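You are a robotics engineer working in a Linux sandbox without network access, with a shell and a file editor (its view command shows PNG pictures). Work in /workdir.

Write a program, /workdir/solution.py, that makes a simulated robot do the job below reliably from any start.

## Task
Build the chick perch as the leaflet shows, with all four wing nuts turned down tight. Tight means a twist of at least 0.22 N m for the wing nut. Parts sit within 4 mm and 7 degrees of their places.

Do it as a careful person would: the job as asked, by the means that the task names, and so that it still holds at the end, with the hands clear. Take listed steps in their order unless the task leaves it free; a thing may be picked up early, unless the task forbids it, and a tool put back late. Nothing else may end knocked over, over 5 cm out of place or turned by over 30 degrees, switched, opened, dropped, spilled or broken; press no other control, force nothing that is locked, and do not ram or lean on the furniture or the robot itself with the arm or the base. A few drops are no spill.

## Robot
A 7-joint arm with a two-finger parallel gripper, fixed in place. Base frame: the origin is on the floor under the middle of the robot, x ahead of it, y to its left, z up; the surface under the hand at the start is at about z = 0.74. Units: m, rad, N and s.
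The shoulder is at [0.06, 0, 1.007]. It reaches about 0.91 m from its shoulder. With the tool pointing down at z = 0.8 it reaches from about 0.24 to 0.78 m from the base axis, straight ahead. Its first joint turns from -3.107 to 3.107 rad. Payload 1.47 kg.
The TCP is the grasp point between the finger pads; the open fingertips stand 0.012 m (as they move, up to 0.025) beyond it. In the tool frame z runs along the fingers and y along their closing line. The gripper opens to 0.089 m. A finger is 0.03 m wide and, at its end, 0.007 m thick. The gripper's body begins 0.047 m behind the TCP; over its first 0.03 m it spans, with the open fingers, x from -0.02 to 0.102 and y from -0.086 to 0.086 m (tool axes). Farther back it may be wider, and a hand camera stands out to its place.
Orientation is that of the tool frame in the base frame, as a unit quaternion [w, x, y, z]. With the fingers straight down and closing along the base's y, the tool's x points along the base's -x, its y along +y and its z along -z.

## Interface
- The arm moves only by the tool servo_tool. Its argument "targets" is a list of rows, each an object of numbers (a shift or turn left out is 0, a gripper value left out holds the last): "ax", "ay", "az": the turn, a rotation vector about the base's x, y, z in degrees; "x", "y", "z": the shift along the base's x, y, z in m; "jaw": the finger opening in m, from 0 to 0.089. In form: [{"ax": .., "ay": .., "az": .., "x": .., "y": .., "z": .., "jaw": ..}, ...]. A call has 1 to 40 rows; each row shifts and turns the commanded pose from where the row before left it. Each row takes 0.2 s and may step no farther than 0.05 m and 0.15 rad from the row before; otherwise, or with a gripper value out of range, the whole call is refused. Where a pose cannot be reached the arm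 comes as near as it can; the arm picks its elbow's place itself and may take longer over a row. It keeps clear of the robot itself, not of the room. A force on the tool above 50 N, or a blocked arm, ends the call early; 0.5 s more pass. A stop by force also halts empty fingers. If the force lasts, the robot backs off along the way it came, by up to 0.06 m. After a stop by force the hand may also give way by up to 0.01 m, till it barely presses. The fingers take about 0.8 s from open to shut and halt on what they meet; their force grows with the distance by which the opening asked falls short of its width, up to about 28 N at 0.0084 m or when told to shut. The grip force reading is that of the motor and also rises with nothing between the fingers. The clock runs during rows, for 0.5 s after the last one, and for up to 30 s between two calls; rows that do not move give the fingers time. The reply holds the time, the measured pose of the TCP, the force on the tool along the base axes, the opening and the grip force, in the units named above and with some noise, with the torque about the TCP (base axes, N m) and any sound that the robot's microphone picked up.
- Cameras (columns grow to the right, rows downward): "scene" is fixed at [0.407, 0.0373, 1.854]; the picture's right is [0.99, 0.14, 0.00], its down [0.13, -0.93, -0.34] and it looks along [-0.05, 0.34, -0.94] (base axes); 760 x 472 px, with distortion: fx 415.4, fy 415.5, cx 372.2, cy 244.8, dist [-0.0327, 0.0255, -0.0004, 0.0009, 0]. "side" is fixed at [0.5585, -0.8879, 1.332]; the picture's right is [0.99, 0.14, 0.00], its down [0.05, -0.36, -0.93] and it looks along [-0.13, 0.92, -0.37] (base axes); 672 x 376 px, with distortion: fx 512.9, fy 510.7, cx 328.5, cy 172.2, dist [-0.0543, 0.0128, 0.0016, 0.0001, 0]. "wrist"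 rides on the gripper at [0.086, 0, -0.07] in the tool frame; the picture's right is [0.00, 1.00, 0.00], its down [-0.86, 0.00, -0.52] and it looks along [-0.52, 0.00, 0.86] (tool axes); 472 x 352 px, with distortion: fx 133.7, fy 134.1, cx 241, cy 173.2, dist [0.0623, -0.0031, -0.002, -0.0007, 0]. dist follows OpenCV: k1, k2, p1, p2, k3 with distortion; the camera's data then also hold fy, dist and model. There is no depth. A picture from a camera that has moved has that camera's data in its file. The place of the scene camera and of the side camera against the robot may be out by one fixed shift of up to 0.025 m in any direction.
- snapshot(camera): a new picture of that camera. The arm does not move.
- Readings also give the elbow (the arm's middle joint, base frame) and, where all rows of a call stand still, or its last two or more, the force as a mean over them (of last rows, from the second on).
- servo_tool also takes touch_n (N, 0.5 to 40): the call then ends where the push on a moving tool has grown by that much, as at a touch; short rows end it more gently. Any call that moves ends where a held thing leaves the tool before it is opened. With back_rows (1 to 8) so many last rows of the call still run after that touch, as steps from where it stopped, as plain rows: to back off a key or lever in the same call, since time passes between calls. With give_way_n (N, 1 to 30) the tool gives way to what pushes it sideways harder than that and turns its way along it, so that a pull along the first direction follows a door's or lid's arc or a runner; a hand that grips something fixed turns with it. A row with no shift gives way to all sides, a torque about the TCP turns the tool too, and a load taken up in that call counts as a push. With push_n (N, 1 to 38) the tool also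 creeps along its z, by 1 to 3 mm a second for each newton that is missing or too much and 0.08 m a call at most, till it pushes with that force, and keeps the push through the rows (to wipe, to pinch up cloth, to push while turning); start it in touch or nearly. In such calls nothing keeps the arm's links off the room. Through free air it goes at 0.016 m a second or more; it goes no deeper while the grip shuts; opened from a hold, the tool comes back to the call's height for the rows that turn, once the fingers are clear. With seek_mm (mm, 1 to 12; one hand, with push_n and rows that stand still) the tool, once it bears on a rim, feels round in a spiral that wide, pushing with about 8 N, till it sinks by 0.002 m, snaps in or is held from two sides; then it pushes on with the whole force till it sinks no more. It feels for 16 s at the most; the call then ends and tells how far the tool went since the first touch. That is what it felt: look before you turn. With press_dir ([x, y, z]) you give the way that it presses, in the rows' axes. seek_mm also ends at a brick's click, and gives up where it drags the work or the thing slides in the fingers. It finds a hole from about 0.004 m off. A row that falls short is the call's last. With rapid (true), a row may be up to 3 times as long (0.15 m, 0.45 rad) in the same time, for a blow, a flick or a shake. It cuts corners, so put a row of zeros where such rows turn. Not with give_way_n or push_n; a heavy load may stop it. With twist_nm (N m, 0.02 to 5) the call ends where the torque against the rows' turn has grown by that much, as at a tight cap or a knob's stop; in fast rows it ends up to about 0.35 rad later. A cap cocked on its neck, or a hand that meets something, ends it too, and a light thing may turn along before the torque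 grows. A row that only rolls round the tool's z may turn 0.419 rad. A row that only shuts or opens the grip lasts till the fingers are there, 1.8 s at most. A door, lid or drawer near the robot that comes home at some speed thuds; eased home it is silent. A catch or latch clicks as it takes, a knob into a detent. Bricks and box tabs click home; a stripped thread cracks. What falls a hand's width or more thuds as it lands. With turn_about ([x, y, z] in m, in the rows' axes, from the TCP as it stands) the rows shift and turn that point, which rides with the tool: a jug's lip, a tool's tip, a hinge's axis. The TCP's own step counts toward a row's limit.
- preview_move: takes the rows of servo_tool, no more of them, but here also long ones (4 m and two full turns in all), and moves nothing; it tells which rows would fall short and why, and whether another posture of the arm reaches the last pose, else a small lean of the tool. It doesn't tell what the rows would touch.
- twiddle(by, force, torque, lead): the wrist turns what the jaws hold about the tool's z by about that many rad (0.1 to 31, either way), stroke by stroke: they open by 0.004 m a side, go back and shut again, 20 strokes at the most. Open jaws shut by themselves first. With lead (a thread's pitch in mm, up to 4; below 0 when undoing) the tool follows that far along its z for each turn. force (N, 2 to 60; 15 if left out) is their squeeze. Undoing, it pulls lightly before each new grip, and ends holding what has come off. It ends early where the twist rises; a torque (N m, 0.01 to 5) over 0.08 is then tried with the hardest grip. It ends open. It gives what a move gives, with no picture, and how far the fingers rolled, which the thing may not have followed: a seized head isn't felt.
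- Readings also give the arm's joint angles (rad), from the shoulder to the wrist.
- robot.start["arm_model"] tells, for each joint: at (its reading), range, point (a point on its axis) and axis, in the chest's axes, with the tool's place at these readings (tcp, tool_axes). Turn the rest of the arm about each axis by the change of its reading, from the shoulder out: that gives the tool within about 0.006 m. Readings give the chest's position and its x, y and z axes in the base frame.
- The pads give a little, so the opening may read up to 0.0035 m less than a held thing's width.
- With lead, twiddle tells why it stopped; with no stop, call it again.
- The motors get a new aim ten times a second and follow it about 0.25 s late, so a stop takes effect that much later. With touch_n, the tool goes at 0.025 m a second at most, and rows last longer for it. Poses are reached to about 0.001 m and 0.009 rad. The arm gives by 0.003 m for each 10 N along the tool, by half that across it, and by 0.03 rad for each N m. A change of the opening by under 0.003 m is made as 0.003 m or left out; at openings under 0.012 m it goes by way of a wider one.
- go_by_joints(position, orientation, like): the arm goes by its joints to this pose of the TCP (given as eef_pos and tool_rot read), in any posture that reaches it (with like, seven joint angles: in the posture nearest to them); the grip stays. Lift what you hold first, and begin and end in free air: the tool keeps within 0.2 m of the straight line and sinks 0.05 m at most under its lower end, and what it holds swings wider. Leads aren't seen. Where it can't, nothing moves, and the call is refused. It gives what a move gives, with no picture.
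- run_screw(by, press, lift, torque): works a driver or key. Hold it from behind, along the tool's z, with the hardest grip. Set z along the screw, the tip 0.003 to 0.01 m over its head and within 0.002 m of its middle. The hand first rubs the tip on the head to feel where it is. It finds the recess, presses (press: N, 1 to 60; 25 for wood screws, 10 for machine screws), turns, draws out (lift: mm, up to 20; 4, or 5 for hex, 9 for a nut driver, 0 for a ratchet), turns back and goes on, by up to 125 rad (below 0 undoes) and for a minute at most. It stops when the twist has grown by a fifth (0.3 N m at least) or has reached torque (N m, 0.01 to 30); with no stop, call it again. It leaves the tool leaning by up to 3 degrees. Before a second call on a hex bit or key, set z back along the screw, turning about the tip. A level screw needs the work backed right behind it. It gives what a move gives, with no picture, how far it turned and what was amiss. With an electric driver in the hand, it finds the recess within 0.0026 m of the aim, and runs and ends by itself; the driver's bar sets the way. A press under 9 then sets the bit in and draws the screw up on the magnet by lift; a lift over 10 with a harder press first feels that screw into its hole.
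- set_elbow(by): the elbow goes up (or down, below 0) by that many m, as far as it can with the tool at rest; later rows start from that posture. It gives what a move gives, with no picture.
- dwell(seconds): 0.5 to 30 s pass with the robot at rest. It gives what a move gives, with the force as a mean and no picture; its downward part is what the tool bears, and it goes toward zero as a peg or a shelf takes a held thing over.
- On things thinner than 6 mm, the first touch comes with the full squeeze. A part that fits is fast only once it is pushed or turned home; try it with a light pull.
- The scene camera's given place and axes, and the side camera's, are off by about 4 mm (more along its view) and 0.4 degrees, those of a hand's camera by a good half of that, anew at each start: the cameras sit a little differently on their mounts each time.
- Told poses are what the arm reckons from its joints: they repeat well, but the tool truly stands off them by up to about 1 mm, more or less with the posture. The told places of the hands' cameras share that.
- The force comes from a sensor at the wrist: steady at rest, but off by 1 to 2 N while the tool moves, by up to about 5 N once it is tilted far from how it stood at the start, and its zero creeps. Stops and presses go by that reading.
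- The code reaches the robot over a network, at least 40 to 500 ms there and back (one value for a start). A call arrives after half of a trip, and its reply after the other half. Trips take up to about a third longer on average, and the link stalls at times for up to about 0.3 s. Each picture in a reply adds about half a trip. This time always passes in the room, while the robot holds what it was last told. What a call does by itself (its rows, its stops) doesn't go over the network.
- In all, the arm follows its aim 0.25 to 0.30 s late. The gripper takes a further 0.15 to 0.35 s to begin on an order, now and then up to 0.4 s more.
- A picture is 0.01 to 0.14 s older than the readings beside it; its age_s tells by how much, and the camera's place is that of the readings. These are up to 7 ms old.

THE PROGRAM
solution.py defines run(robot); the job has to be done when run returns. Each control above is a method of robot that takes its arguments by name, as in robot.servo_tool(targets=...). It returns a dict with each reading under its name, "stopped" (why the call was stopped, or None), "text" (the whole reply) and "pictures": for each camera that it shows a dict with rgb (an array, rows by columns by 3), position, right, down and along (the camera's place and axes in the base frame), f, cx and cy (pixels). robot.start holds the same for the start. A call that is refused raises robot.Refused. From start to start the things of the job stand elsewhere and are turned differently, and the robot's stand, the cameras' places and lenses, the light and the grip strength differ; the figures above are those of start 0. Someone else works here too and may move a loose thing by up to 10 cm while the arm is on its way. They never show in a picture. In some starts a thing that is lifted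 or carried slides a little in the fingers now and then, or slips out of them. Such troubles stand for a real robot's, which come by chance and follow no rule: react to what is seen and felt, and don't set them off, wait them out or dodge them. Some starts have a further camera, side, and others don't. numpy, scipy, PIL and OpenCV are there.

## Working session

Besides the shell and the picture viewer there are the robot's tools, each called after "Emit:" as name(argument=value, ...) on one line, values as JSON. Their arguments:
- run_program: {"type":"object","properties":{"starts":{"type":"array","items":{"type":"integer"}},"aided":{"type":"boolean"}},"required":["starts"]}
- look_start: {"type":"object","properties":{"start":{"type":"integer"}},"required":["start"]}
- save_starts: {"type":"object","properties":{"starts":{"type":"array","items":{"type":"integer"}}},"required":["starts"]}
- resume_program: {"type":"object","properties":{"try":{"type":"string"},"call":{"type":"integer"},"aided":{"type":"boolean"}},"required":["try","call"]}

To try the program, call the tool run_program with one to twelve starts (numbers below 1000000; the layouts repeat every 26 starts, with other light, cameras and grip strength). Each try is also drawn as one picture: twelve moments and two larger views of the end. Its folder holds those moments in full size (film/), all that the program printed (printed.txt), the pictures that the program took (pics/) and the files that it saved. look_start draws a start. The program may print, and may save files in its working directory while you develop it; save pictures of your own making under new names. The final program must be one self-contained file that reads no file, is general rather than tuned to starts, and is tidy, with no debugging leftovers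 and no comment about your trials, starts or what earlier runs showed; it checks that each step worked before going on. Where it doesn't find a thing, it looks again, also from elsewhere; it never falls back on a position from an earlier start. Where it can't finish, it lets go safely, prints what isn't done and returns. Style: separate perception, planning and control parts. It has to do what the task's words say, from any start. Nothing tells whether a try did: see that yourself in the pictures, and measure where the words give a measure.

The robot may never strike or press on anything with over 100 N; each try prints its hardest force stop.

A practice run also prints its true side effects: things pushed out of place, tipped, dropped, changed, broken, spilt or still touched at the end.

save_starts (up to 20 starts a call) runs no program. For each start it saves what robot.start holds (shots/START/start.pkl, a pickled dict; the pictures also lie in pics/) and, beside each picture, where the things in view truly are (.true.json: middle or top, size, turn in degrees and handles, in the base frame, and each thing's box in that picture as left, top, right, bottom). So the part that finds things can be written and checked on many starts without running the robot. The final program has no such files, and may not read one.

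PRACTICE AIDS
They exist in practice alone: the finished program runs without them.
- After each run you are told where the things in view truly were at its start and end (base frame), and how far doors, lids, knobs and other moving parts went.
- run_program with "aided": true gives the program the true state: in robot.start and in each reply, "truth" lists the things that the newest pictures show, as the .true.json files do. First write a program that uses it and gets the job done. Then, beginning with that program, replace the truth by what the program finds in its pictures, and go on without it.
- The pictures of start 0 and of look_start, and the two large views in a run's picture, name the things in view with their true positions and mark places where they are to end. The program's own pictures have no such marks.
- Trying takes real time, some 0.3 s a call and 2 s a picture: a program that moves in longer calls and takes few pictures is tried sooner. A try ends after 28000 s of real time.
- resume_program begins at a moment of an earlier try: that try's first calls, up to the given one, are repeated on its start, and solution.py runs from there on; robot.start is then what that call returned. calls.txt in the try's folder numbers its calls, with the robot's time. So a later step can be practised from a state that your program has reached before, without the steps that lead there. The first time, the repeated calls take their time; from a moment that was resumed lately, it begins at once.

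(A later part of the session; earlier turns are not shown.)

```bash
cd /workdir/dev; wc -l src/*; cat build.sh; cat src/a_geometry.py src/b_models.py
```

```text
  118 src/a_geometry.py
  253 src/b_models.py
  244 src/c_perception.py
  105 src/d_scene.py
  219 src/e_planning.py
  102 src/f_control.py
  469 src/g_job.py
 1510 total
#!/bin/bash
cd /workdir/dev; cat src/[a-z]_*.py > sol.py
if [ "$1" = test ]; then cat sol.py harness.py > ../solution.py; fi
if [ "$1" = final ]; then cp sol.py ../solution.py; fi
python3 -m pyflakes sol.py 2>/dev/null
"""Builds the chick perch with one arm and the camera on its hand.

The parts of this file: geometry, models (kit and hand), perception, planning, control, the job.
Poses are 4 x 4 matrices in the robot's base frame; units are m, rad and N.
"""
from collections import namedtuple
from functools import lru_cache, partial
from heapq import heappop, heappush
from itertools import product

import cv2
import numpy as np
from scipy import ndimage
from scipy.spatial.transform import Rotation

# ======================================================================================
# Geometry
# ======================================================================================

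TABLE = 0.74
SHOULDER = np.array([0.06, 0.0, 1.007])
UP = np.array([0.0, 0.0, 1.0])
DEG = np.pi / 180
inv = np.linalg.inv
norm = np.linalg.norm


def shift(x=0.0, y=0.0, z=0.0):
    pose = np.eye(4)
    pose[:3, 3] = x, y, z
    return pose


def turn(x=0.0, y=0.0, z=0.0):
    """The pose turned by a rotation vector."""
    pose = np.eye(4)
    pose[:3, :3] = cv2.Rodrigues(np.array([x, y, z], float))[0]
    return pose


def nudge(step):
    """The pose given by three shifts and a rotation vector."""
    return shift(*step[:3]) @ turn(*step[3:])


def apply(pose, points):
    return np.asarray(points) @ pose[:3, :3].T + pose[:3, 3]


def place_of(pose):
    return pose[:3, 3]


def yaw_of(pose):
    return np.arctan2(pose[1, 0], pose[0, 0])


def lean_of(pose):
    """The angle between a pose's z axis and the vertical."""
    return np.arccos(np.clip(pose[2, 2], -1, 1))


def turn_between(start, end):
    return Rotation.from_matrix(end[:3, :3] @ start[:3, :3].T).as_rotvec()


def step_between(start, end):
    return np.r_[place_of(end) - place_of(start), turn_between(start, end)]


def stepped(pose, step):
    return shift(*step[:3]) @ turned_about(pose, place_of(pose), step[3:])


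def pieces(step, length=0.045, swing=0.14):
    """A step cut into equal ones that are no longer and turn no farther than given."""
    count = int(max(1, np.ceil(norm(step[:3]) / length), np.ceil(norm(step[3:]) / swing)))
    return [step / count] * count


def turned_about(pose, point, rotation):
    """The pose turned about a point by a rotation vector in the base's axes."""
    return shift(*point) @ turn(*rotation) @ shift(*-np.asarray(point)) @ pose


def standing(x, y, yaw=0.0, z=TABLE):
    return shift(x, y, z) @ turn(z=yaw)


def azimuth(point):
    return np.arctan2(point[1] - SHOULDER[1], point[0] - SHOULDER[0])


def hand_down(point, heading, tilt=0.0):
    """A tool pose with the fingers down and the camera towards heading; tilt raises the camera."""
    return standing(point[0], point[1], heading, point[2]) @ turn(y=-tilt) @ turn(x=np.pi)


def to_polar(tool):
    """A tool pose as radius, azimuth, height, roll from the outward direction and two leans."""
    point = place_of(tool)
    local = turn(z=-azimuth(point)) @ tool
    axis = np.cross(-UP, local[:3, 2])
    lean = axis * np.arccos(np.clip(-local[2, 2], -1, 1)) / max(norm(axis), 1e-9)
    roll = yaw_of(turn(*-lean) @ local)
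    return np.array([norm((point - SHOULDER)[:2]), azimuth(point), point[2], roll, lean[0], lean[1]])


def from_polar(polar):
    radius, bearing, height, roll, lean_x, lean_y = polar
    return (standing(SHOULDER[0], SHOULDER[1], bearing, height) @ shift(radius)
            @ turn(lean_x, lean_y) @ turn(z=roll) @ turn(x=np.pi))


def line(start, end):
    """Evenly spaced poses on the straight way, without its start."""
    steps = pieces(step_between(start, end))
    return [stepped(start, step * (index + 1)) for index, step in enumerate(steps)]
# ======================================================================================
# Models: the kit and the hand
# ======================================================================================

Solid = namedtuple("Solid", "middle half round")
Patch = namedtuple("Patch", "height cue region")


def block(xs, ys, zs, round=False):
    low, high = np.min([xs, ys, zs], axis=1), np.max([xs, ys, zs], axis=1)
    return Solid((low + high) / 2, (high - low) / 2, round)


def distance_to(solid, points, grounded=False):
    """Signed distance of points from a solid; a grounded one reaches down without end."""
    offset = points - solid.middle
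    over = np.abs(offset) - solid.half
    if grounded:
        over[..., 2] = offset[..., 2] - solid.half[2]
    if solid.round:
        over = np.stack([np.hypot(offset[..., 0], offset[..., 1]) - solid.half[0], over[..., 2]], -1)
    return norm(np.maximum(over, 0), axis=-1) + np.minimum(over.max(-1), 0)


def skin(solid, spacing):
    """Points all over a solid's surface."""
    grid = np.stack(np.meshgrid(*[np.linspace(-1, 1, int(np.ceil(2 * half / spacing)) + 1)
                                  for half in solid.half]), -1).reshape(-1, 3)
    grid = grid[np.abs(grid).max(1) == 1]
    if solid.round:
        grid[:, :2] *= (np.abs(grid[:, :2]).max(1) / np.maximum(norm(grid[:, :2], axis=1), 1e-9))[:, None]
    return solid.middle + grid * solid.half


def circle(radius):
    """Outward and tangent unit vectors round a level circle."""
    angles = np.linspace(0, 2 * np.pi, int(max(12, radius / 0.0003)), endpoint=False)
    outward = np.stack([np.cos(angles), np.sin(angles), 0 * angles], 1)
    return outward, np.cross(UP, outward)


class Shape:
    """A kind of thing, with its foot at z = 0.

    blocks are boxes, lathes are (x, y, [(radius, z), ...]) from the bottom up, holes are (x, y, z, radius),
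    and a socket is the half width of a square hole in the middle of the top.
    patches tell how it looks from above, and period is the turn after which it looks the same (0: round).
    """

    def __init__(self, name, blocks=(), lathes=(), holes=(), socket=0.0, patches=(), period=0.0, sharp=True):
        self.name, self.lathes, self.patches, self.period, self.sharp = name, lathes, patches, period, sharp
        self.solids = list(blocks)
        for x, y, profile in lathes:
            for (r0, z0), (r1, z1) in zip(profile, profile[1:]):
                if z1 > z0:
                    radius = (r0 + r1) / 2
                    self.solids.append(block((x - radius, x + radius), (y - radius, y + radius), (z0, z1), True))
        self.skins = [skin(solid, 0.008) for solid in self.solids]
        self.skin = np.vstack(self.skins)
        self.core = np.vstack([skin(solid._replace(half=0.7 * solid.half), 0.008) for solid in self.solids])
        self.height = self.skin[:, 2].max()
        self.radius = norm(self.skin[:, :2], axis=1).max()
        self.creases = [edge for solid in blocks for edge in self.block_edges(solid)]
        for x, y, z, radius in holes:
            outward, tangent = circle(radius)
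            self.creases.append(np.hstack([[x, y, z] + radius * outward, tangent, 0 * outward + UP]))
        if socket:
            for quarter, along in product(range(4), np.linspace(-0.8, 0.8, 5)):
                side = turn(z=quarter * np.pi / 2)[:3, :3]
                self.creases.append(np.r_[side @ [socket, along * socket, self.height], side[:, 1], UP][None])

    def holds(self, points):
        return np.min([distance_to(solid, points) for solid in self.solids], axis=0) < 0

    def block_edges(self, solid):
        for axis in range(3):
            along, side, other = np.roll(np.eye(3), -axis, axis=0)
            count = int(max(2, solid.half[axis] / 0.0015))
            steps = ((np.arange(count) + 0.5) / count * 2 - 1)[:, None]
            for first in (side, -side):
                for second in (other, -other):
                    points = solid.middle + (first + second + steps * along) * solid.half
                    seam = self.holds(points + 2e-4 * (first - second)) | self.holds(points + 2e-4 * (second - first))
                    yield np.hstack([points, 0 * points + along, 0 * points + 0.3 * (first + second)])[~seam]

    def outline(self, eye):
        """Rows of point, tangent and outward vector for the edges that may show from eye."""
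        edges = list(self.creases)
        for x, y, profile in self.lathes:
            seen = eye - [x, y, 0]
            closed = np.array([(0, profile[0][1]), *profile, (0, profile[-1][1])], float)
            normals = np.diff(closed, axis=0)[:, ::-1] * [1, -1]
            normals /= norm(normals, axis=1, keepdims=True)
            for (radius, z), below, above in zip(profile, normals, normals[1:]):
                outward, tangent = circle(radius)
                points = radius * outward + z * UP
                facing = [((seen - points) * (n[0] * outward + n[1] * UP)).sum(1) > 0 for n in (below, above)]
                shows = (facing[0] != facing[1]) | (facing[0] & (below @ above < 0.5) & self.sharp)
                edges.append(np.hstack([points + [x, y, 0], tangent, outward])[shows])
            for (r0, z0), (r1, z1) in zip(profile, profile[1:]):
                cosine = (r0 + (r1 - r0) * (seen[2] - z0) / (z1 - z0)) / norm(seen[:2]) if z1 > z0 else 1
                if abs(cosine) < 1:
                    count = int(max(1, (z1 - z0) / 0.002))
                    steps = (np.arange(count)[:, None] + 0.5) / count
                    for angle in np.arctan2(seen[1], seen[0]) + np.arccos(cosine) * np.array([-1, 1]):
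                        outward = np.array([np.cos(angle), np.sin(angle), 0])
                        way = (r1 - r0) * outward + (z1 - z0) * UP
                        points = [x, y, z0] + r0 * outward + steps * way
                        edges.append(np.hstack([points, 0 * points + way / norm(way), 0 * points + outward]))
        return np.vstack(edges)


def band(inner, outer):
    return lambda x, y: (np.hypot(x, y) >= inner) & (np.hypot(x, y) < outer)


def strips(x_near, x_far, y_near, y_far):
    """A rectangle with its mirror images about both axes."""
    return lambda x, y: (abs(x) >= x_near) & (abs(x) < x_far) & (abs(y) >= y_near) & (abs(y) < y_far)


def area(x_low, x_high, y_far):
    return lambda x, y: (x > x_low) & (x < x_high) & (abs(y) < y_far)


HOLE_Y = 0.125                          # bolts, peg holes and rail holes lie this far from the middle
NOTCH_X, FRONT_X, REAR_X = -0.085, 0.0, 0.085
NOTCH_Z, RUNNER_Z = 0.030, 0.038
RAIL_Z, SPACER_Z = 0.019, 0.045
BOLT_TOP = {FRONT_X: 0.1078, REAR_X: 0.1528}
STUB = 0.0165                           # of the cup and the mirror
PEG_HEAD = 0.037                        # the head begins this far above the peg's tip


def rail(name, cue, socket=0.0):
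    return Shape(name, [block((-0.165, 0.165), (-0.017, 0.017), (0, RAIL_Z))], period=np.pi,
                 holes=[(x, 0, RAIL_Z, 0.004) for x in (-HOLE_Y, HOLE_Y)], socket=socket,
                 patches=[Patch(RAIL_Z, cue, strips(0, 0.11, 0, 0.013)),
                          Patch(RAIL_Z, cue, strips(0.135, 0.16, 0, 0.013)),
                          Patch(RAIL_Z, "no " + cue, strips(0, 0.16, 0.021, 0.027)),
                          Patch(RAIL_Z, "no " + cue, strips(0.17, 0.18, 0, 0.013))])


BASE = Shape(
    "base", period=2 * np.pi,
    blocks=[block(xs, (side * 0.0805, side * 0.1695), (0, top)) for side in (-1, 1)
            for xs, top in (((-0.125, -0.103), RUNNER_Z), ((-0.103, -0.067), NOTCH_Z), ((-0.067, 0.125), RUNNER_Z))]
    + [block((-0.002, 0.087), (-0.0805, 0.0805), (0, RUNNER_Z))],
    lathes=[(x, y, [(0.003, RUNNER_Z), (0.003, top)]) for x, top in BOLT_TOP.items() for y in (-HOLE_Y, HOLE_Y)],
    holes=[(NOTCH_X, y, NOTCH_Z, 0.004) for y in (-HOLE_Y, HOLE_Y)],
    patches=[Patch(RUNNER_Z, "pale", strips(0, 0.12, 0.085, 0.165)),
             Patch(RUNNER_Z, "pale", area(0.003, 0.082, 0.08)),
             Patch(RUNNER_Z, "no pale", area(-0.125, -0.008, 0.075)),
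             Patch(RUNNER_Z, "no pale", area(0.093, 0.125, 0.075)),
             Patch(RUNNER_Z, "no pale", strips(0.13, 0.15, 0.085, 0.165))])
PALE_RAIL = rail("pale rail", "pale")
STAINED_RAIL = rail("stained rail", "stain", 0.0055)
SPACER = Shape(
    "spacer", lathes=[(0, 0, [(0.0175, 0), (0.0175, SPACER_Z)])], holes=[(0, 0, SPACER_Z, 0.0046)],
    patches=[Patch(SPACER_Z, "pale", band(0.007, 0.0155)), Patch(SPACER_Z, "no pale", band(0, 0.0035)),
             Patch(SPACER_Z, "no pale", band(0.021, 0.026))])
PEG = Shape(
    "peg", sharp=False,
    lathes=[(0, 0, [(0.0038, 0), (0.0038, PEG_HEAD), (0.0075, PEG_HEAD), (0.0095, 0.043), (0.0095, 0.049), (0.0075, 0.055)])],
    patches=[Patch(0.051, "stain", band(0, 0.007)), Patch(0.051, "no stain", band(0.012, 0.017))])
NUT = Shape(
    "wing nut", period=np.pi, lathes=[(0, 0, [(0.009, 0), (0.007, 0.01)])],
    blocks=[block((side * 0.007, side * 0.0195), (-0.002, 0.002), (0.004, 0.021)) for side in (-1, 1)],
    patches=[Patch(0.0097, "shine", band(0.0042, 0.0066)), Patch(0.0097, "no shine", band(0, 0.0025)),
             Patch(0.0097, "cloth", strips(0, 0.006, 0.0095, 0.014)),
             Patch(0.0185, "shine", strips(0.01, 0.018, 0, 0.0018)),
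             Patch(0.0185, "no shine", strips(0.01, 0.02, 0.0035, 0.007))])
CUP = Shape(
    "cup", blocks=[block((-0.005, 0.005), (-0.005, 0.005), (0, STUB))],
    lathes=[(0, 0, [(0.019, STUB), (0.0203, 0.025), (0.0217, 0.034), (0.023, 0.043), (0.021, 0.043), (0.02, 0.036)])],
    sharp=False,
    patches=[Patch(0.04, "red", band(0, 0.02)), Patch(0.04, "no red", band(0.026, 0.032))])
MIRROR = Shape(
    "mirror", period=np.pi,
    blocks=[block((-0.028, 0.028), (-0.006, 0.006), (STUB, 0.087)), block((-0.005, 0.005), (-0.005, 0.005), (0, STUB))],
    patches=[Patch(0.087, "yellow", strips(0, 0.025, 0, 0.004)), Patch(0.087, "no yellow", strips(0, 0.025, 0.009, 0.015)),
             Patch(0.087, "no yellow", strips(0.031, 0.037, 0, 0.005))])
HOLDER = Shape("holder", [block((-0.026, 0.026), (-0.1, 0.138), (0, 0.04))])     # about the cup's socket
LEAFLET = Shape(                                                                 # about the middle of its foot
    "leaflet", period=2 * np.pi,
    blocks=[block((0.025 * step - 0.01, 0.2), (-0.225, 0.225), (0, 0.045 * (step + 1))) for step in range(6)],
    patches=[Patch(0.0, "cloth", area(-0.025, -0.005, 0.2)), Patch(0.02, "no cloth", area(0.004, 0.024, 0.21)),
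             Patch(0.12, "paper", area(0.045, 0.09, 0.21)),
             Patch(0.06, "no paper", lambda x, y: (abs(x - 0.033) < 0.015) & (abs(abs(y) - 0.24) < 0.015))])
ROBOT_FOOT = Shape("robot", lathes=[(0, 0, [(0.085, 0), (0.085, 0.33)])])
SOCKET_Z = 0.023                        # the cup's and the mirror's foot in the holder

WIDE_OPEN = 0.089
CAMERA = shift(0.086, 0, -0.07)         # the camera's place in the tool frame


def fingertip(gap):
    """How far the fingertips stand beyond the TCP; the fingers swing on a parallel linkage."""
    return np.sqrt(0.055 ** 2 - (gap / 2 - 0.009035) ** 2) - 0.02984


def finger_solids(gap):
    tip, face = fingertip(gap), gap / 2
    solids = []
    for side in (-1, 1):
        for half_x, inner, outer, near, far in ((0.016, 0, 0.0068, 0, 0.043), (0.009, 0, 0.0135, 0.009, 0.043),
                                                (0.009, -0.003, 0.026, 0.043, 0.056),
                                                (0.009, 0.005, 0.0415, 0.056, 0.08)):
            solids.append(block((-half_x, half_x), (side * (face + inner), side * (face + outer)),
                                (tip - near, tip - far)))
    return solids


BODY_SKIN = np.vstack([skin(solid, spacing) for solid, spacing in (
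    (block((-0.03, 0.03), (-0.054, 0.054), (-0.047, -0.07)), 0.007),
    (block((-0.038, 0.038), (-0.054, 0.054), (-0.07, -0.15)), 0.02),
    (block((-0.06, -0.036), (-0.016, 0.016), (-0.083, -0.122)), 0.013),
    (block((0.072, 0.107), (-0.013, 0.013), (-0.064, -0.1)), 0.012),
    (block((0.035, 0.075), (-0.013, 0.013), (-0.085, -0.125)), 0.02),
    (block((-0.05, 0.05), (-0.05, 0.05), (-0.15, -0.3), True), 0.035))])


@lru_cache(maxsize=None)
def hand_skin(gap):
    return np.vstack([BODY_SKIN] + [skin(solid, 0.006) for solid in finger_solids(gap)])


class Thing:
    """One thing in the room. It is loose until it has been built in."""

    def __init__(self, shape, pose, loose=False):
        self.shape, self.pose, self.loose = shape, pose, loose
        self.lost = False               # its pose is only a guess
        self.shunned = []               # tool poses at which taking it has failed

    @property
    def place(self):
        return place_of(self.pose)




def distances(points, things, far=0.03):
    """For each point, up to far, the distance to the nearest thing; what stands counts down to the table."""
    least = np.full(len(points), far)
    for thing in things:
        local = apply(inv(thing.pose), points)
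        upright = thing.pose[2, 2] > 0.98
        near = (local[:, 2] < thing.shape.height + far) & (np.hypot(*local.T[:2]) < thing.shape.radius + far)
        if near.any():
            gaps = [distance_to(solid, local[near], upright) for solid in thing.shape.solids]
            least[near] = np.min([least[near], *gaps], axis=0)
    return least
```

```bash
cd /workdir/dev; cat src/c_perception.py src/d_scene.py
```

```text
# ======================================================================================
# Perception
# ======================================================================================

Sighting = namedtuple("Sighting", "pose score")


def ramp(values, zero, one):
    return np.clip((values - zero) / (one - zero), 0, 1)


def sample(image, pixels, how=cv2.INTER_LINEAR):
    pixels = pixels.astype(np.float32)
    return cv2.remap(image, pixels[..., 0], pixels[..., 1], how, borderMode=cv2.BORDER_CONSTANT)


class View:
    """One picture of the hand's camera; mount corrects the camera's told place."""

    BODY_ROW = 268                      # below this row the gripper's body fills the picture

    def __init__(self, picture, tool, gap, mount):
        self.image = cv2.GaussianBlur(np.asarray(picture["rgb"], np.float32), (0, 0), 0.6)
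        self.focal = np.array([picture["f"], picture["fy"]])
        self.centre = np.array([picture["cx"], picture["cy"]])
        self.dist = np.array(picture["dist"], float)
        axes = np.stack([picture["right"], picture["down"], picture["along"]], 1)
        self.told = shift(*picture["position"])
        self.told[:3, :3] = Rotation.from_matrix(axes).as_matrix()
        self.camera = self.told @ mount
        self.tool = tool
        self.free = self.beside_hand(gap)
        self.colour, self.cues = self.read_colours()

    def project(self, points, camera=None):
        camera = self.camera if camera is None else camera
        local = (points - place_of(camera)) @ camera[:3, :3]
        x, y = (local[..., axis] / np.maximum(local[..., 2], 1e-3) for axis in (0, 1))
        k1, k2, p1, p2 = self.dist[:4]
        square = np.minimum(x * x + y * y, 6)
        gain = 1 + k1 * square + k2 * square ** 2
        return np.stack([x * gain + 2 * p1 * x * y + p2 * (square + 2 * x * x),
                         y * gain + 2 * p2 * x * y + p1 * (square + 2 * y * y)], -1) * self.focal + self.centre

    def beside_hand(self, gap):
        """1 where the picture shows the room and 0 where it shows the hand."""
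        hand = np.zeros(self.image.shape[:2], np.uint8)
        for solid in finger_solids(gap):
            corners = self.project(apply(self.tool, skin(solid, 0.02)))
            cv2.fillConvexPoly(hand, cv2.convexHull(np.round(corners).astype(np.int32)), 1)
        hand[self.BODY_ROW:], hand[:3], hand[:, :3], hand[:, -3:] = 1, 1, 1, 1
        return 1 - cv2.dilate(hand, np.ones((5, 5), np.uint8))

    def beside(self, things):
        """1 where the picture shows neither the hand nor any of the things."""
        free = self.free.copy()
        for thing in things:
            for points in thing.shape.skins:
                local = apply(inv(self.camera) @ thing.pose, points)
                local = local[norm(local[:, :2], axis=1) < 2.4 * local[:, 2]]
                if len(local):
                    corners = np.round(self.project(apply(self.camera, local))).astype(np.int32)
                    cv2.fillConvexPoly(free, cv2.convexHull(corners), 0)
        return free

    def read_colours(self):
        """Each pixel's redness, blueness and lightness against the cloth, and how much it looks like each material."""
        log = np.log(self.image + 4)
        colour = np.dstack([log[..., 0] - log[..., 1], log[..., 2] - log[..., 1], log[..., 1]])
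        green = (colour[..., 0] < -0.12) & (colour[..., 1] < -0.08) & (self.image[..., 1] > 20) & (self.free > 0)
        cloth = np.median(colour[green if green.any() else self.free > 0], 0)
        red, blue, light = np.moveaxis(colour - cloth, 2, 0)
        warm = red + 0.75 * (cloth[0] + 0.35)           # the same for a paler or a deeper green
        ruddy = warm - 0.3 * light
        cues = {"cloth": ramp(red, 0.3, 0.12) * ramp(blue, 0.5, 0.35),
                "paper": ramp(light, 0.1, 0.4) * ramp(red, 0.1, 0.25) * ramp(blue - warm, -0.35, -0.15),
                "pale": ramp(red, 0.2, 0.35) * ramp(ruddy, 0.7, 0.5) * ramp(light, -0.2, 0.3),
                "stain": ramp(ruddy, 0.5, 0.75) * ramp(warm, 0.4, 0.55),
                "red": ramp(ruddy, 0.9, 1.3),
                "yellow": ramp(blue, -0.45, -0.8) * ramp(light, -0.1, 0.3) * ramp(red, 0.2, 0.35),
                "shine": ramp(red + light, 0.0, 1.2) * ramp(warm - 0.5 * blue, 0.5, 0.3)}
        return colour - cloth, {name: np.round(255 * cue).astype(np.uint8) for name, cue in cues.items()}

    def find_edges(self, points, tangents, reach):
        """For points on a model's edges: the picture's edge within reach pixels, its normal and its contrast."""
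        pixels = self.project(points)
        along = self.project(points + 1e-4 * tangents) - pixels
        along /= norm(along, axis=1, keepdims=True) + 1e-12
        across = along[:, ::-1] * [-1, 1]
        offsets = np.arange(-reach - 1.5, reach + 1.51, 0.5)
        lines = pixels[:, None] + offsets[:, None] * across[:, None]
        profile = sum(sample(self.image, lines + side * along[:, None], cv2.INTER_CUBIC) for side in (-0.7, 0.7)) / 2
        change = profile[:, 2:] - profile[:, :-2]
        slope, offsets = norm(change, axis=2), offsets[1:-1]
        peaks = (slope[:, 1:-1] >= slope[:, :-2]) & (slope[:, 1:-1] >= slope[:, 2:])
        best = np.argmax(peaks * slope[:, 1:-1] * np.exp(-0.5 * (offsets[1:-1] / reach) ** 2), 1) + 1
        rows = np.arange(len(points))
        before, top, after = (slope[rows, best + step] for step in (-1, 0, 1))
        found = offsets[best] + np.clip(0.25 * (after - before) / np.maximum(2 * top - before - after, 1e-6), -1, 1)
        found += 0.15 * np.sign(change[rows, best].sum(1))          # blur spreads the brighter side
        contrast = top * peaks[rows, best - 1] / (norm(profile[rows, best + 1], axis=1) + 60)
        return pixels + found[:, None] * across, across, contrast


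def from_above(views, cue, height, xs, ys, things=(), slant=1.8):
    """A cue mapped onto a level plane, and where it was seen: the hand and the things given hide it.

    Each spot is taken from the views that look most steeply down on it.
    """
    total, weights = np.zeros((2, len(ys), len(xs)), np.float32)
    for view in views:
        eye = place_of(view.camera) - height * UP
        columns, rows = (np.flatnonzero(abs(axis - at) < slant * eye[2]) for axis, at in ((xs, eye[0]), (ys, eye[1])))
        if len(columns) and len(rows):
            x, y = np.meshgrid(xs[columns], ys[rows])
            pixels = view.project(np.dstack([x, y, 0 * x + height]))
            square = (x - eye[0]) ** 2 + (y - eye[1]) ** 2 + eye[2] ** 2
            weight = sample(view.beside(things), pixels, cv2.INTER_NEAREST) * (eye[2] ** 2 / square) ** 6 / square
            total[np.ix_(rows, columns)] += weight * sample(view.cues[cue], pixels) / 255
            weights[np.ix_(rows, columns)] += weight
    return total / np.maximum(weights, 1e-9), np.float32(weights > 0)


def spot(shape, views, middle, span, things=(), foot=TABLE, cell=0.002, most=1):
    """The places within span of middle that look most like a standing shape, the likeliest first."""
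    margin = int((shape.radius + 0.018) / cell)
    steps = np.arange(-int(span / cell) - margin, int(span / cell) + margin + 1) * cell
    xs, ys = middle[0] + steps, middle[1] + steps
    maps = {patch[:2]: from_above(views, patch.cue.split()[-1], foot + patch.height, xs, ys, things) for patch in shape.patches}
    x, y = np.meshgrid(*[np.arange(-margin, margin + 1) * cell] * 2)
    best, yaws = np.zeros((2, len(steps) - 2 * margin, len(steps) - 2 * margin))
    for yaw in np.arange(0, max(shape.period, 1e-6), np.clip(2.5 * cell / shape.radius, 2 * DEG, 12 * DEG)):
        along, across = x * np.cos(yaw) + y * np.sin(yaw), y * np.cos(yaw) - x * np.sin(yaw)
        score = 1
        for patch in shape.patches:
            region = patch.region(along, across).astype(np.float32)
            cue, seen = (cv2.matchTemplate(layer, region / region.sum(), cv2.TM_CCORR) for layer in maps[patch[:2]])
            share = cue / np.maximum(seen, 0.6)
            score = score * (1 - share - 0.3 * ramp(seen, 0.5, 0) if patch.cue.startswith("no ") else share).clip(0)
        yaws[score > best] = yaw
        best = np.maximum(best, score)
    sightings = []
    smooth = cv2.GaussianBlur(best, (0, 0), 1.5)
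    rows, columns = np.nonzero(smooth == ndimage.maximum_filter(smooth, int(0.015 / cell) | 1))
    for index in np.argsort(-smooth[rows, columns])[:most]:
        row, column = rows[index], columns[index]
        pose = standing(xs[column + margin], ys[row + margin], yaws[row, column], foot)
        sightings.append(Sighting(pose, best[max(row - 1, 0):row + 2, max(column - 1, 0):column + 2].max()))
    return sightings


def hidden(points, eye, things):
    """Which of the points cannot be seen from eye for the things in between."""
    covered = np.zeros(len(points), bool)
    for shape, pose in things:
        start = apply(inv(pose), points)
        way = apply(inv(pose), eye) - start
        way[abs(way) < 1e-9] = 1e-9
        for solid in shape.solids:
            near, far = (solid.middle - solid.half - start) / way, (solid.middle + solid.half - start) / way
            enter, leave = np.minimum(near, far).max(1), np.maximum(near, far).min(1)
            if solid.round:
                offset, square = (start - solid.middle)[:, :2], (way[:, :2] ** 2).sum(1)
                closest = -(offset * way[:, :2]).sum(1) / square
                miss = ((offset + closest[:, None] * way[:, :2]) ** 2).sum(1)
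                half = np.sqrt(np.maximum(solid.half[0] ** 2 - miss, 0) / square)
                enter, leave = np.maximum(enter, closest - half), np.minimum(leave, closest + half)
            covered |= np.maximum(enter, 0) < np.minimum(leave, 1)
    return covered


def match_edges(shape, pose, view, others, reach):
    """The shape's edge points that show in a view, with the picture's edges next to them."""
    eye = place_of(view.camera)
    outline = shape.outline(apply(inv(pose), eye))
    points = apply(pose, outline[:, :3])
    tangents, outward = outline[:, 3:6] @ pose[:3, :3].T, outline[:, 6:] @ pose[:3, :3].T
    shows = (sample(view.free, view.project(points)[None], cv2.INTER_NEAREST)[0] > 0) & (points[:, 2] > TABLE + 0.005)
    shows &= ((points - eye) @ view.camera[:3, 2] > 0.03) & (norm((points - eye)[:, :2], axis=1) < 0.26)
    shows[shows] = ~hidden((points + 0.001 * outward)[shows], eye, [(shape, pose), *others])
    return (points[shows], *view.find_edges(points[shows], tangents[shows], reach)) if shows.any() else None


def shows(thing, view, things):
    """Whether a view bears out that a thing is at its pose: it covers the cloth there, and has edges."""
    eye, points = place_of(view.camera), apply(thing.pose, thing.shape.core)
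    pixels = view.project(points)[None]
    seen = (sample(view.free, pixels, cv2.INTER_NEAREST)[0] > 0) & ~hidden(points, eye, nearby(thing.shape, thing.pose, things))
    if seen.mean() < 0.2:
        return True
    bare = sample(view.cues["cloth"], pixels)[0][seen].mean() / 255
    return (bare < 0.2 or thing.shape is NUT) and fit(thing.shape, thing.pose, [view], things, [0.0005] * 6, (2,)).score > 0.3


def nearby(shape, pose, things):
    return [(thing.shape, thing.pose) for thing in things
            if norm((thing.place - place_of(pose))[:2]) < thing.shape.radius + shape.radius + 0.1]


def fit(shape, pose, views, things, spread, reaches=(4, 3, 2, 1.5), pivot=None, calibrate=False):
    """Moves a pose until the shape's edges lie on the pictures' edges.

    spread is how far the pose may be out, as three shifts and three turns about pivot (by default its own frame).
    Gives a Sighting, whose score is the share of the outline that was matched.
    With calibrate, the camera's mount is fitted too and the views are corrected.
    """
    pivot = pose if pivot is None else pivot
    others = nearby(shape, pose, things)
    spread = np.array([*spread, *([0.004] * 3 + [0.01] * 3 if calibrate else [])]) + 1e-7
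    values, score = np.zeros(len(spread)), 0.0

    def motion(trial):
        return pivot @ nudge(trial[:6]) @ inv(pivot)

    def misses(trial, view, points, edges, normals):
        camera = view.told @ nudge(trial[6:]) if calibrate else view.camera
        return ((view.project(apply(motion(trial), points), camera) - edges) * normals).sum(1)

    for reach in reaches:
        rows = []
        for view in views:
            match = match_edges(shape, motion(values) @ pose, view, others, reach)
            if match:
                seen = (view, apply(inv(motion(values)), match[0]), match[1], match[2])
                miss = misses(values, *seen)
                slopes = [(misses(values + step, *seen) - miss) / 1e-6 for step in 1e-6 * np.eye(len(values))]
                rows.append(np.stack([miss, match[3], *slopes], 1))
        if not rows:
            return Sighting(pose, 0.0)
        rows = np.vstack(rows)
        miss, strength, slopes = rows[:, 0], np.clip(rows[:, 1] / 0.12, 0, 1) ** 2, rows[:, 2:]
        step = np.zeros(len(values))
        for _ in range(6):
            weights = strength / (1 + ((miss + slopes @ step) / (0.35 * reach)) ** 2) ** 2
            step = -np.linalg.solve(slopes.T @ (slopes * weights[:, None]) + np.diag(spread ** -2),
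                                    slopes.T @ (weights * miss) + values / spread ** 2)
        values += step
        score = np.mean(strength * (abs(miss + slopes @ step) < 0.7))
        if calibrate:
            for view in views:
                view.camera = view.told @ nudge(values[6:])
    return Sighting(motion(values) @ pose, score)




LEAST_SCORE = {BASE: 0.55, LEAFLET: 0.3, PALE_RAIL: 0.6, STAINED_RAIL: 0.4, SPACER: 0.45, PEG: 0.35, NUT: 0.12,
               CUP: 0.4, MIRROR: 0.5}
LEAST_MATCH = 0.2
KIT = {PALE_RAIL: 1, STAINED_RAIL: 2, MIRROR: 1, CUP: 1, SPACER: 6, PEG: 2, NUT: 4}


def cell_for(shape):
    """A map's cell that suits the size of a shape's features."""
    return {BASE: 0.005, LEAFLET: 0.007, PALE_RAIL: 0.003, STAINED_RAIL: 0.003, NUT: 0.0015}.get(shape, 0.002)


def refined(shape, pose, views, things):
    """A sighting of a thing at rest, fitted to the views from a first guess."""
    spread = (0.004, 0.004, 0.0005, 0, 0, min(0.15, 0.004 / shape.radius) * (shape.period > 0))
    return fit(shape, pose, views, things, spread)


class Scene:
    """What is known of the table and the things on it."""

    def __init__(self):
        self.things = [Thing(ROBOT_FOOT, standing(*SHOULDER[:2]))]
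        self.table = None
        self.base = None
        self.built = []

    def add(self, shape, pose, loose=False):
        self.things.append(Thing(shape, pose, loose))
        return self.things[-1]

    def without(self, *left_out):
        return [thing for thing in self.things if thing not in left_out]

    def loose(self, shape):
        return [thing for thing in self.things if thing.loose and thing.shape is shape]

    def within_table(self, points):
        """How far points lie inside the table's outline."""
        frame, half = self.table
        return (half - abs(apply(inv(frame), points)[..., :2])).min(-1)

    @property
    def middle(self):
        return place_of(self.table[0])

    def trace_table(self, views):
        """The table is the least rectangle round the largest stretch of cloth, taken across what lies on it."""
        steps = np.arange(-1.1, 1.1, 0.008)
        cloth = ndimage.binary_opening(from_above(views, "cloth", TABLE, steps, steps)[0] > 0.5, iterations=2)
        labels, _ = ndimage.label(ndimage.binary_dilation(cloth, iterations=8))
        rows, columns = np.nonzero(cloth & (labels == np.argmax(np.bincount(labels.ravel(), cloth.ravel()))))
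        points = np.stack([steps[columns], steps[rows]], 1)
        boxes = {yaw: np.percentile(points @ turn(z=yaw)[:2, :2], [0.4, 99.6], axis=0) for yaw in np.arange(90) * DEG}
        yaw = min(boxes, key=lambda yaw: np.ptp(boxes[yaw], axis=0).prod())
        self.table = turn(z=yaw) @ standing(*boxes[yaw].mean(0)), np.ptp(boxes[yaw], axis=0) / 2

    def move_base(self, pose):
        """Puts the base, with all that is built onto it, at a new pose."""
        motion = pose @ inv(self.base.pose)
        for thing in [self.base, *self.built]:
            thing.pose = motion @ thing.pose

    def sightings(self, shape, views, middle, span, apart_from, most=1):
        """Poses of a shape on the table that none of the given things accounts for, the likeliest first."""
        found, taken = [], list(apart_from)
        foot = TABLE + SOCKET_Z * (shape in (CUP, MIRROR))
        rough = (LEAFLET, ROBOT_FOOT) if shape is NUT else (LEAFLET, ROBOT_FOOT, HOLDER)
        covers = [thing for thing in taken if thing.shape not in rough]
        for pose, score in spot(shape, views, middle, span, covers, foot, cell_for(shape), most=60):
            core = apply(pose, [0, 0, 0.8 * shape.height])
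            on_table = self.within_table(apply(pose, shape.core)).min() > -0.03
            if score > LEAST_SCORE[shape] and on_table and distances(core[None], taken)[0] > 0.002:
                pose, match = refined(shape, pose, views, apart_from) if shape in KIT else (pose, 1)
                if match > LEAST_MATCH:
                    found.append(Sighting(pose, score * match))
                    taken.append(Thing(shape, pose))
            if len(found) > most + 2:
                break
        return sorted(found, key=lambda sighting: -sighting.score)[:most]

    def take_stock(self, views):
        """Finds the parts of the kit."""
        for shape, count in KIT.items():
            middle, span = self.middle, 0.7
            if shape is CUP and self.loose(MIRROR):
                middle, span = self.loose(MIRROR)[0].place, 0.1
            for pose, _ in self.sightings(shape, views, middle, span, self.things, count):
                self.add(shape, pose, loose=True)
            if shape is CUP and self.loose(CUP) and self.loose(MIRROR):
                self.add_holder(self.loose(CUP)[0], self.loose(MIRROR)[0], views)

    def add_holder(self, cup, mirror, views):
        """The holder lies under the cup and the mirror, and keeps both square to itself."""
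        way = cup.place - mirror.place
        guess = standing(*cup.place[:2], np.arctan2(-way[0], way[1]))
        holder = self.add(HOLDER, fit(HOLDER, guess, views, self.things, (0.001, 0.001, 0, 0, 0, 0.03)).pose)
        for thing in (cup, mirror):
            thing.pose = standing(*thing.place[:2], yaw_of(holder.pose), thing.place[2])

    def built_in(self, shape, x):
        """The thing of a kind that is built in nearest to a row of the base."""
        return min((thing for thing in self.built if thing.shape is shape),
                   key=lambda thing: abs(apply(inv(self.base.pose), thing.place)[0] - x))
```

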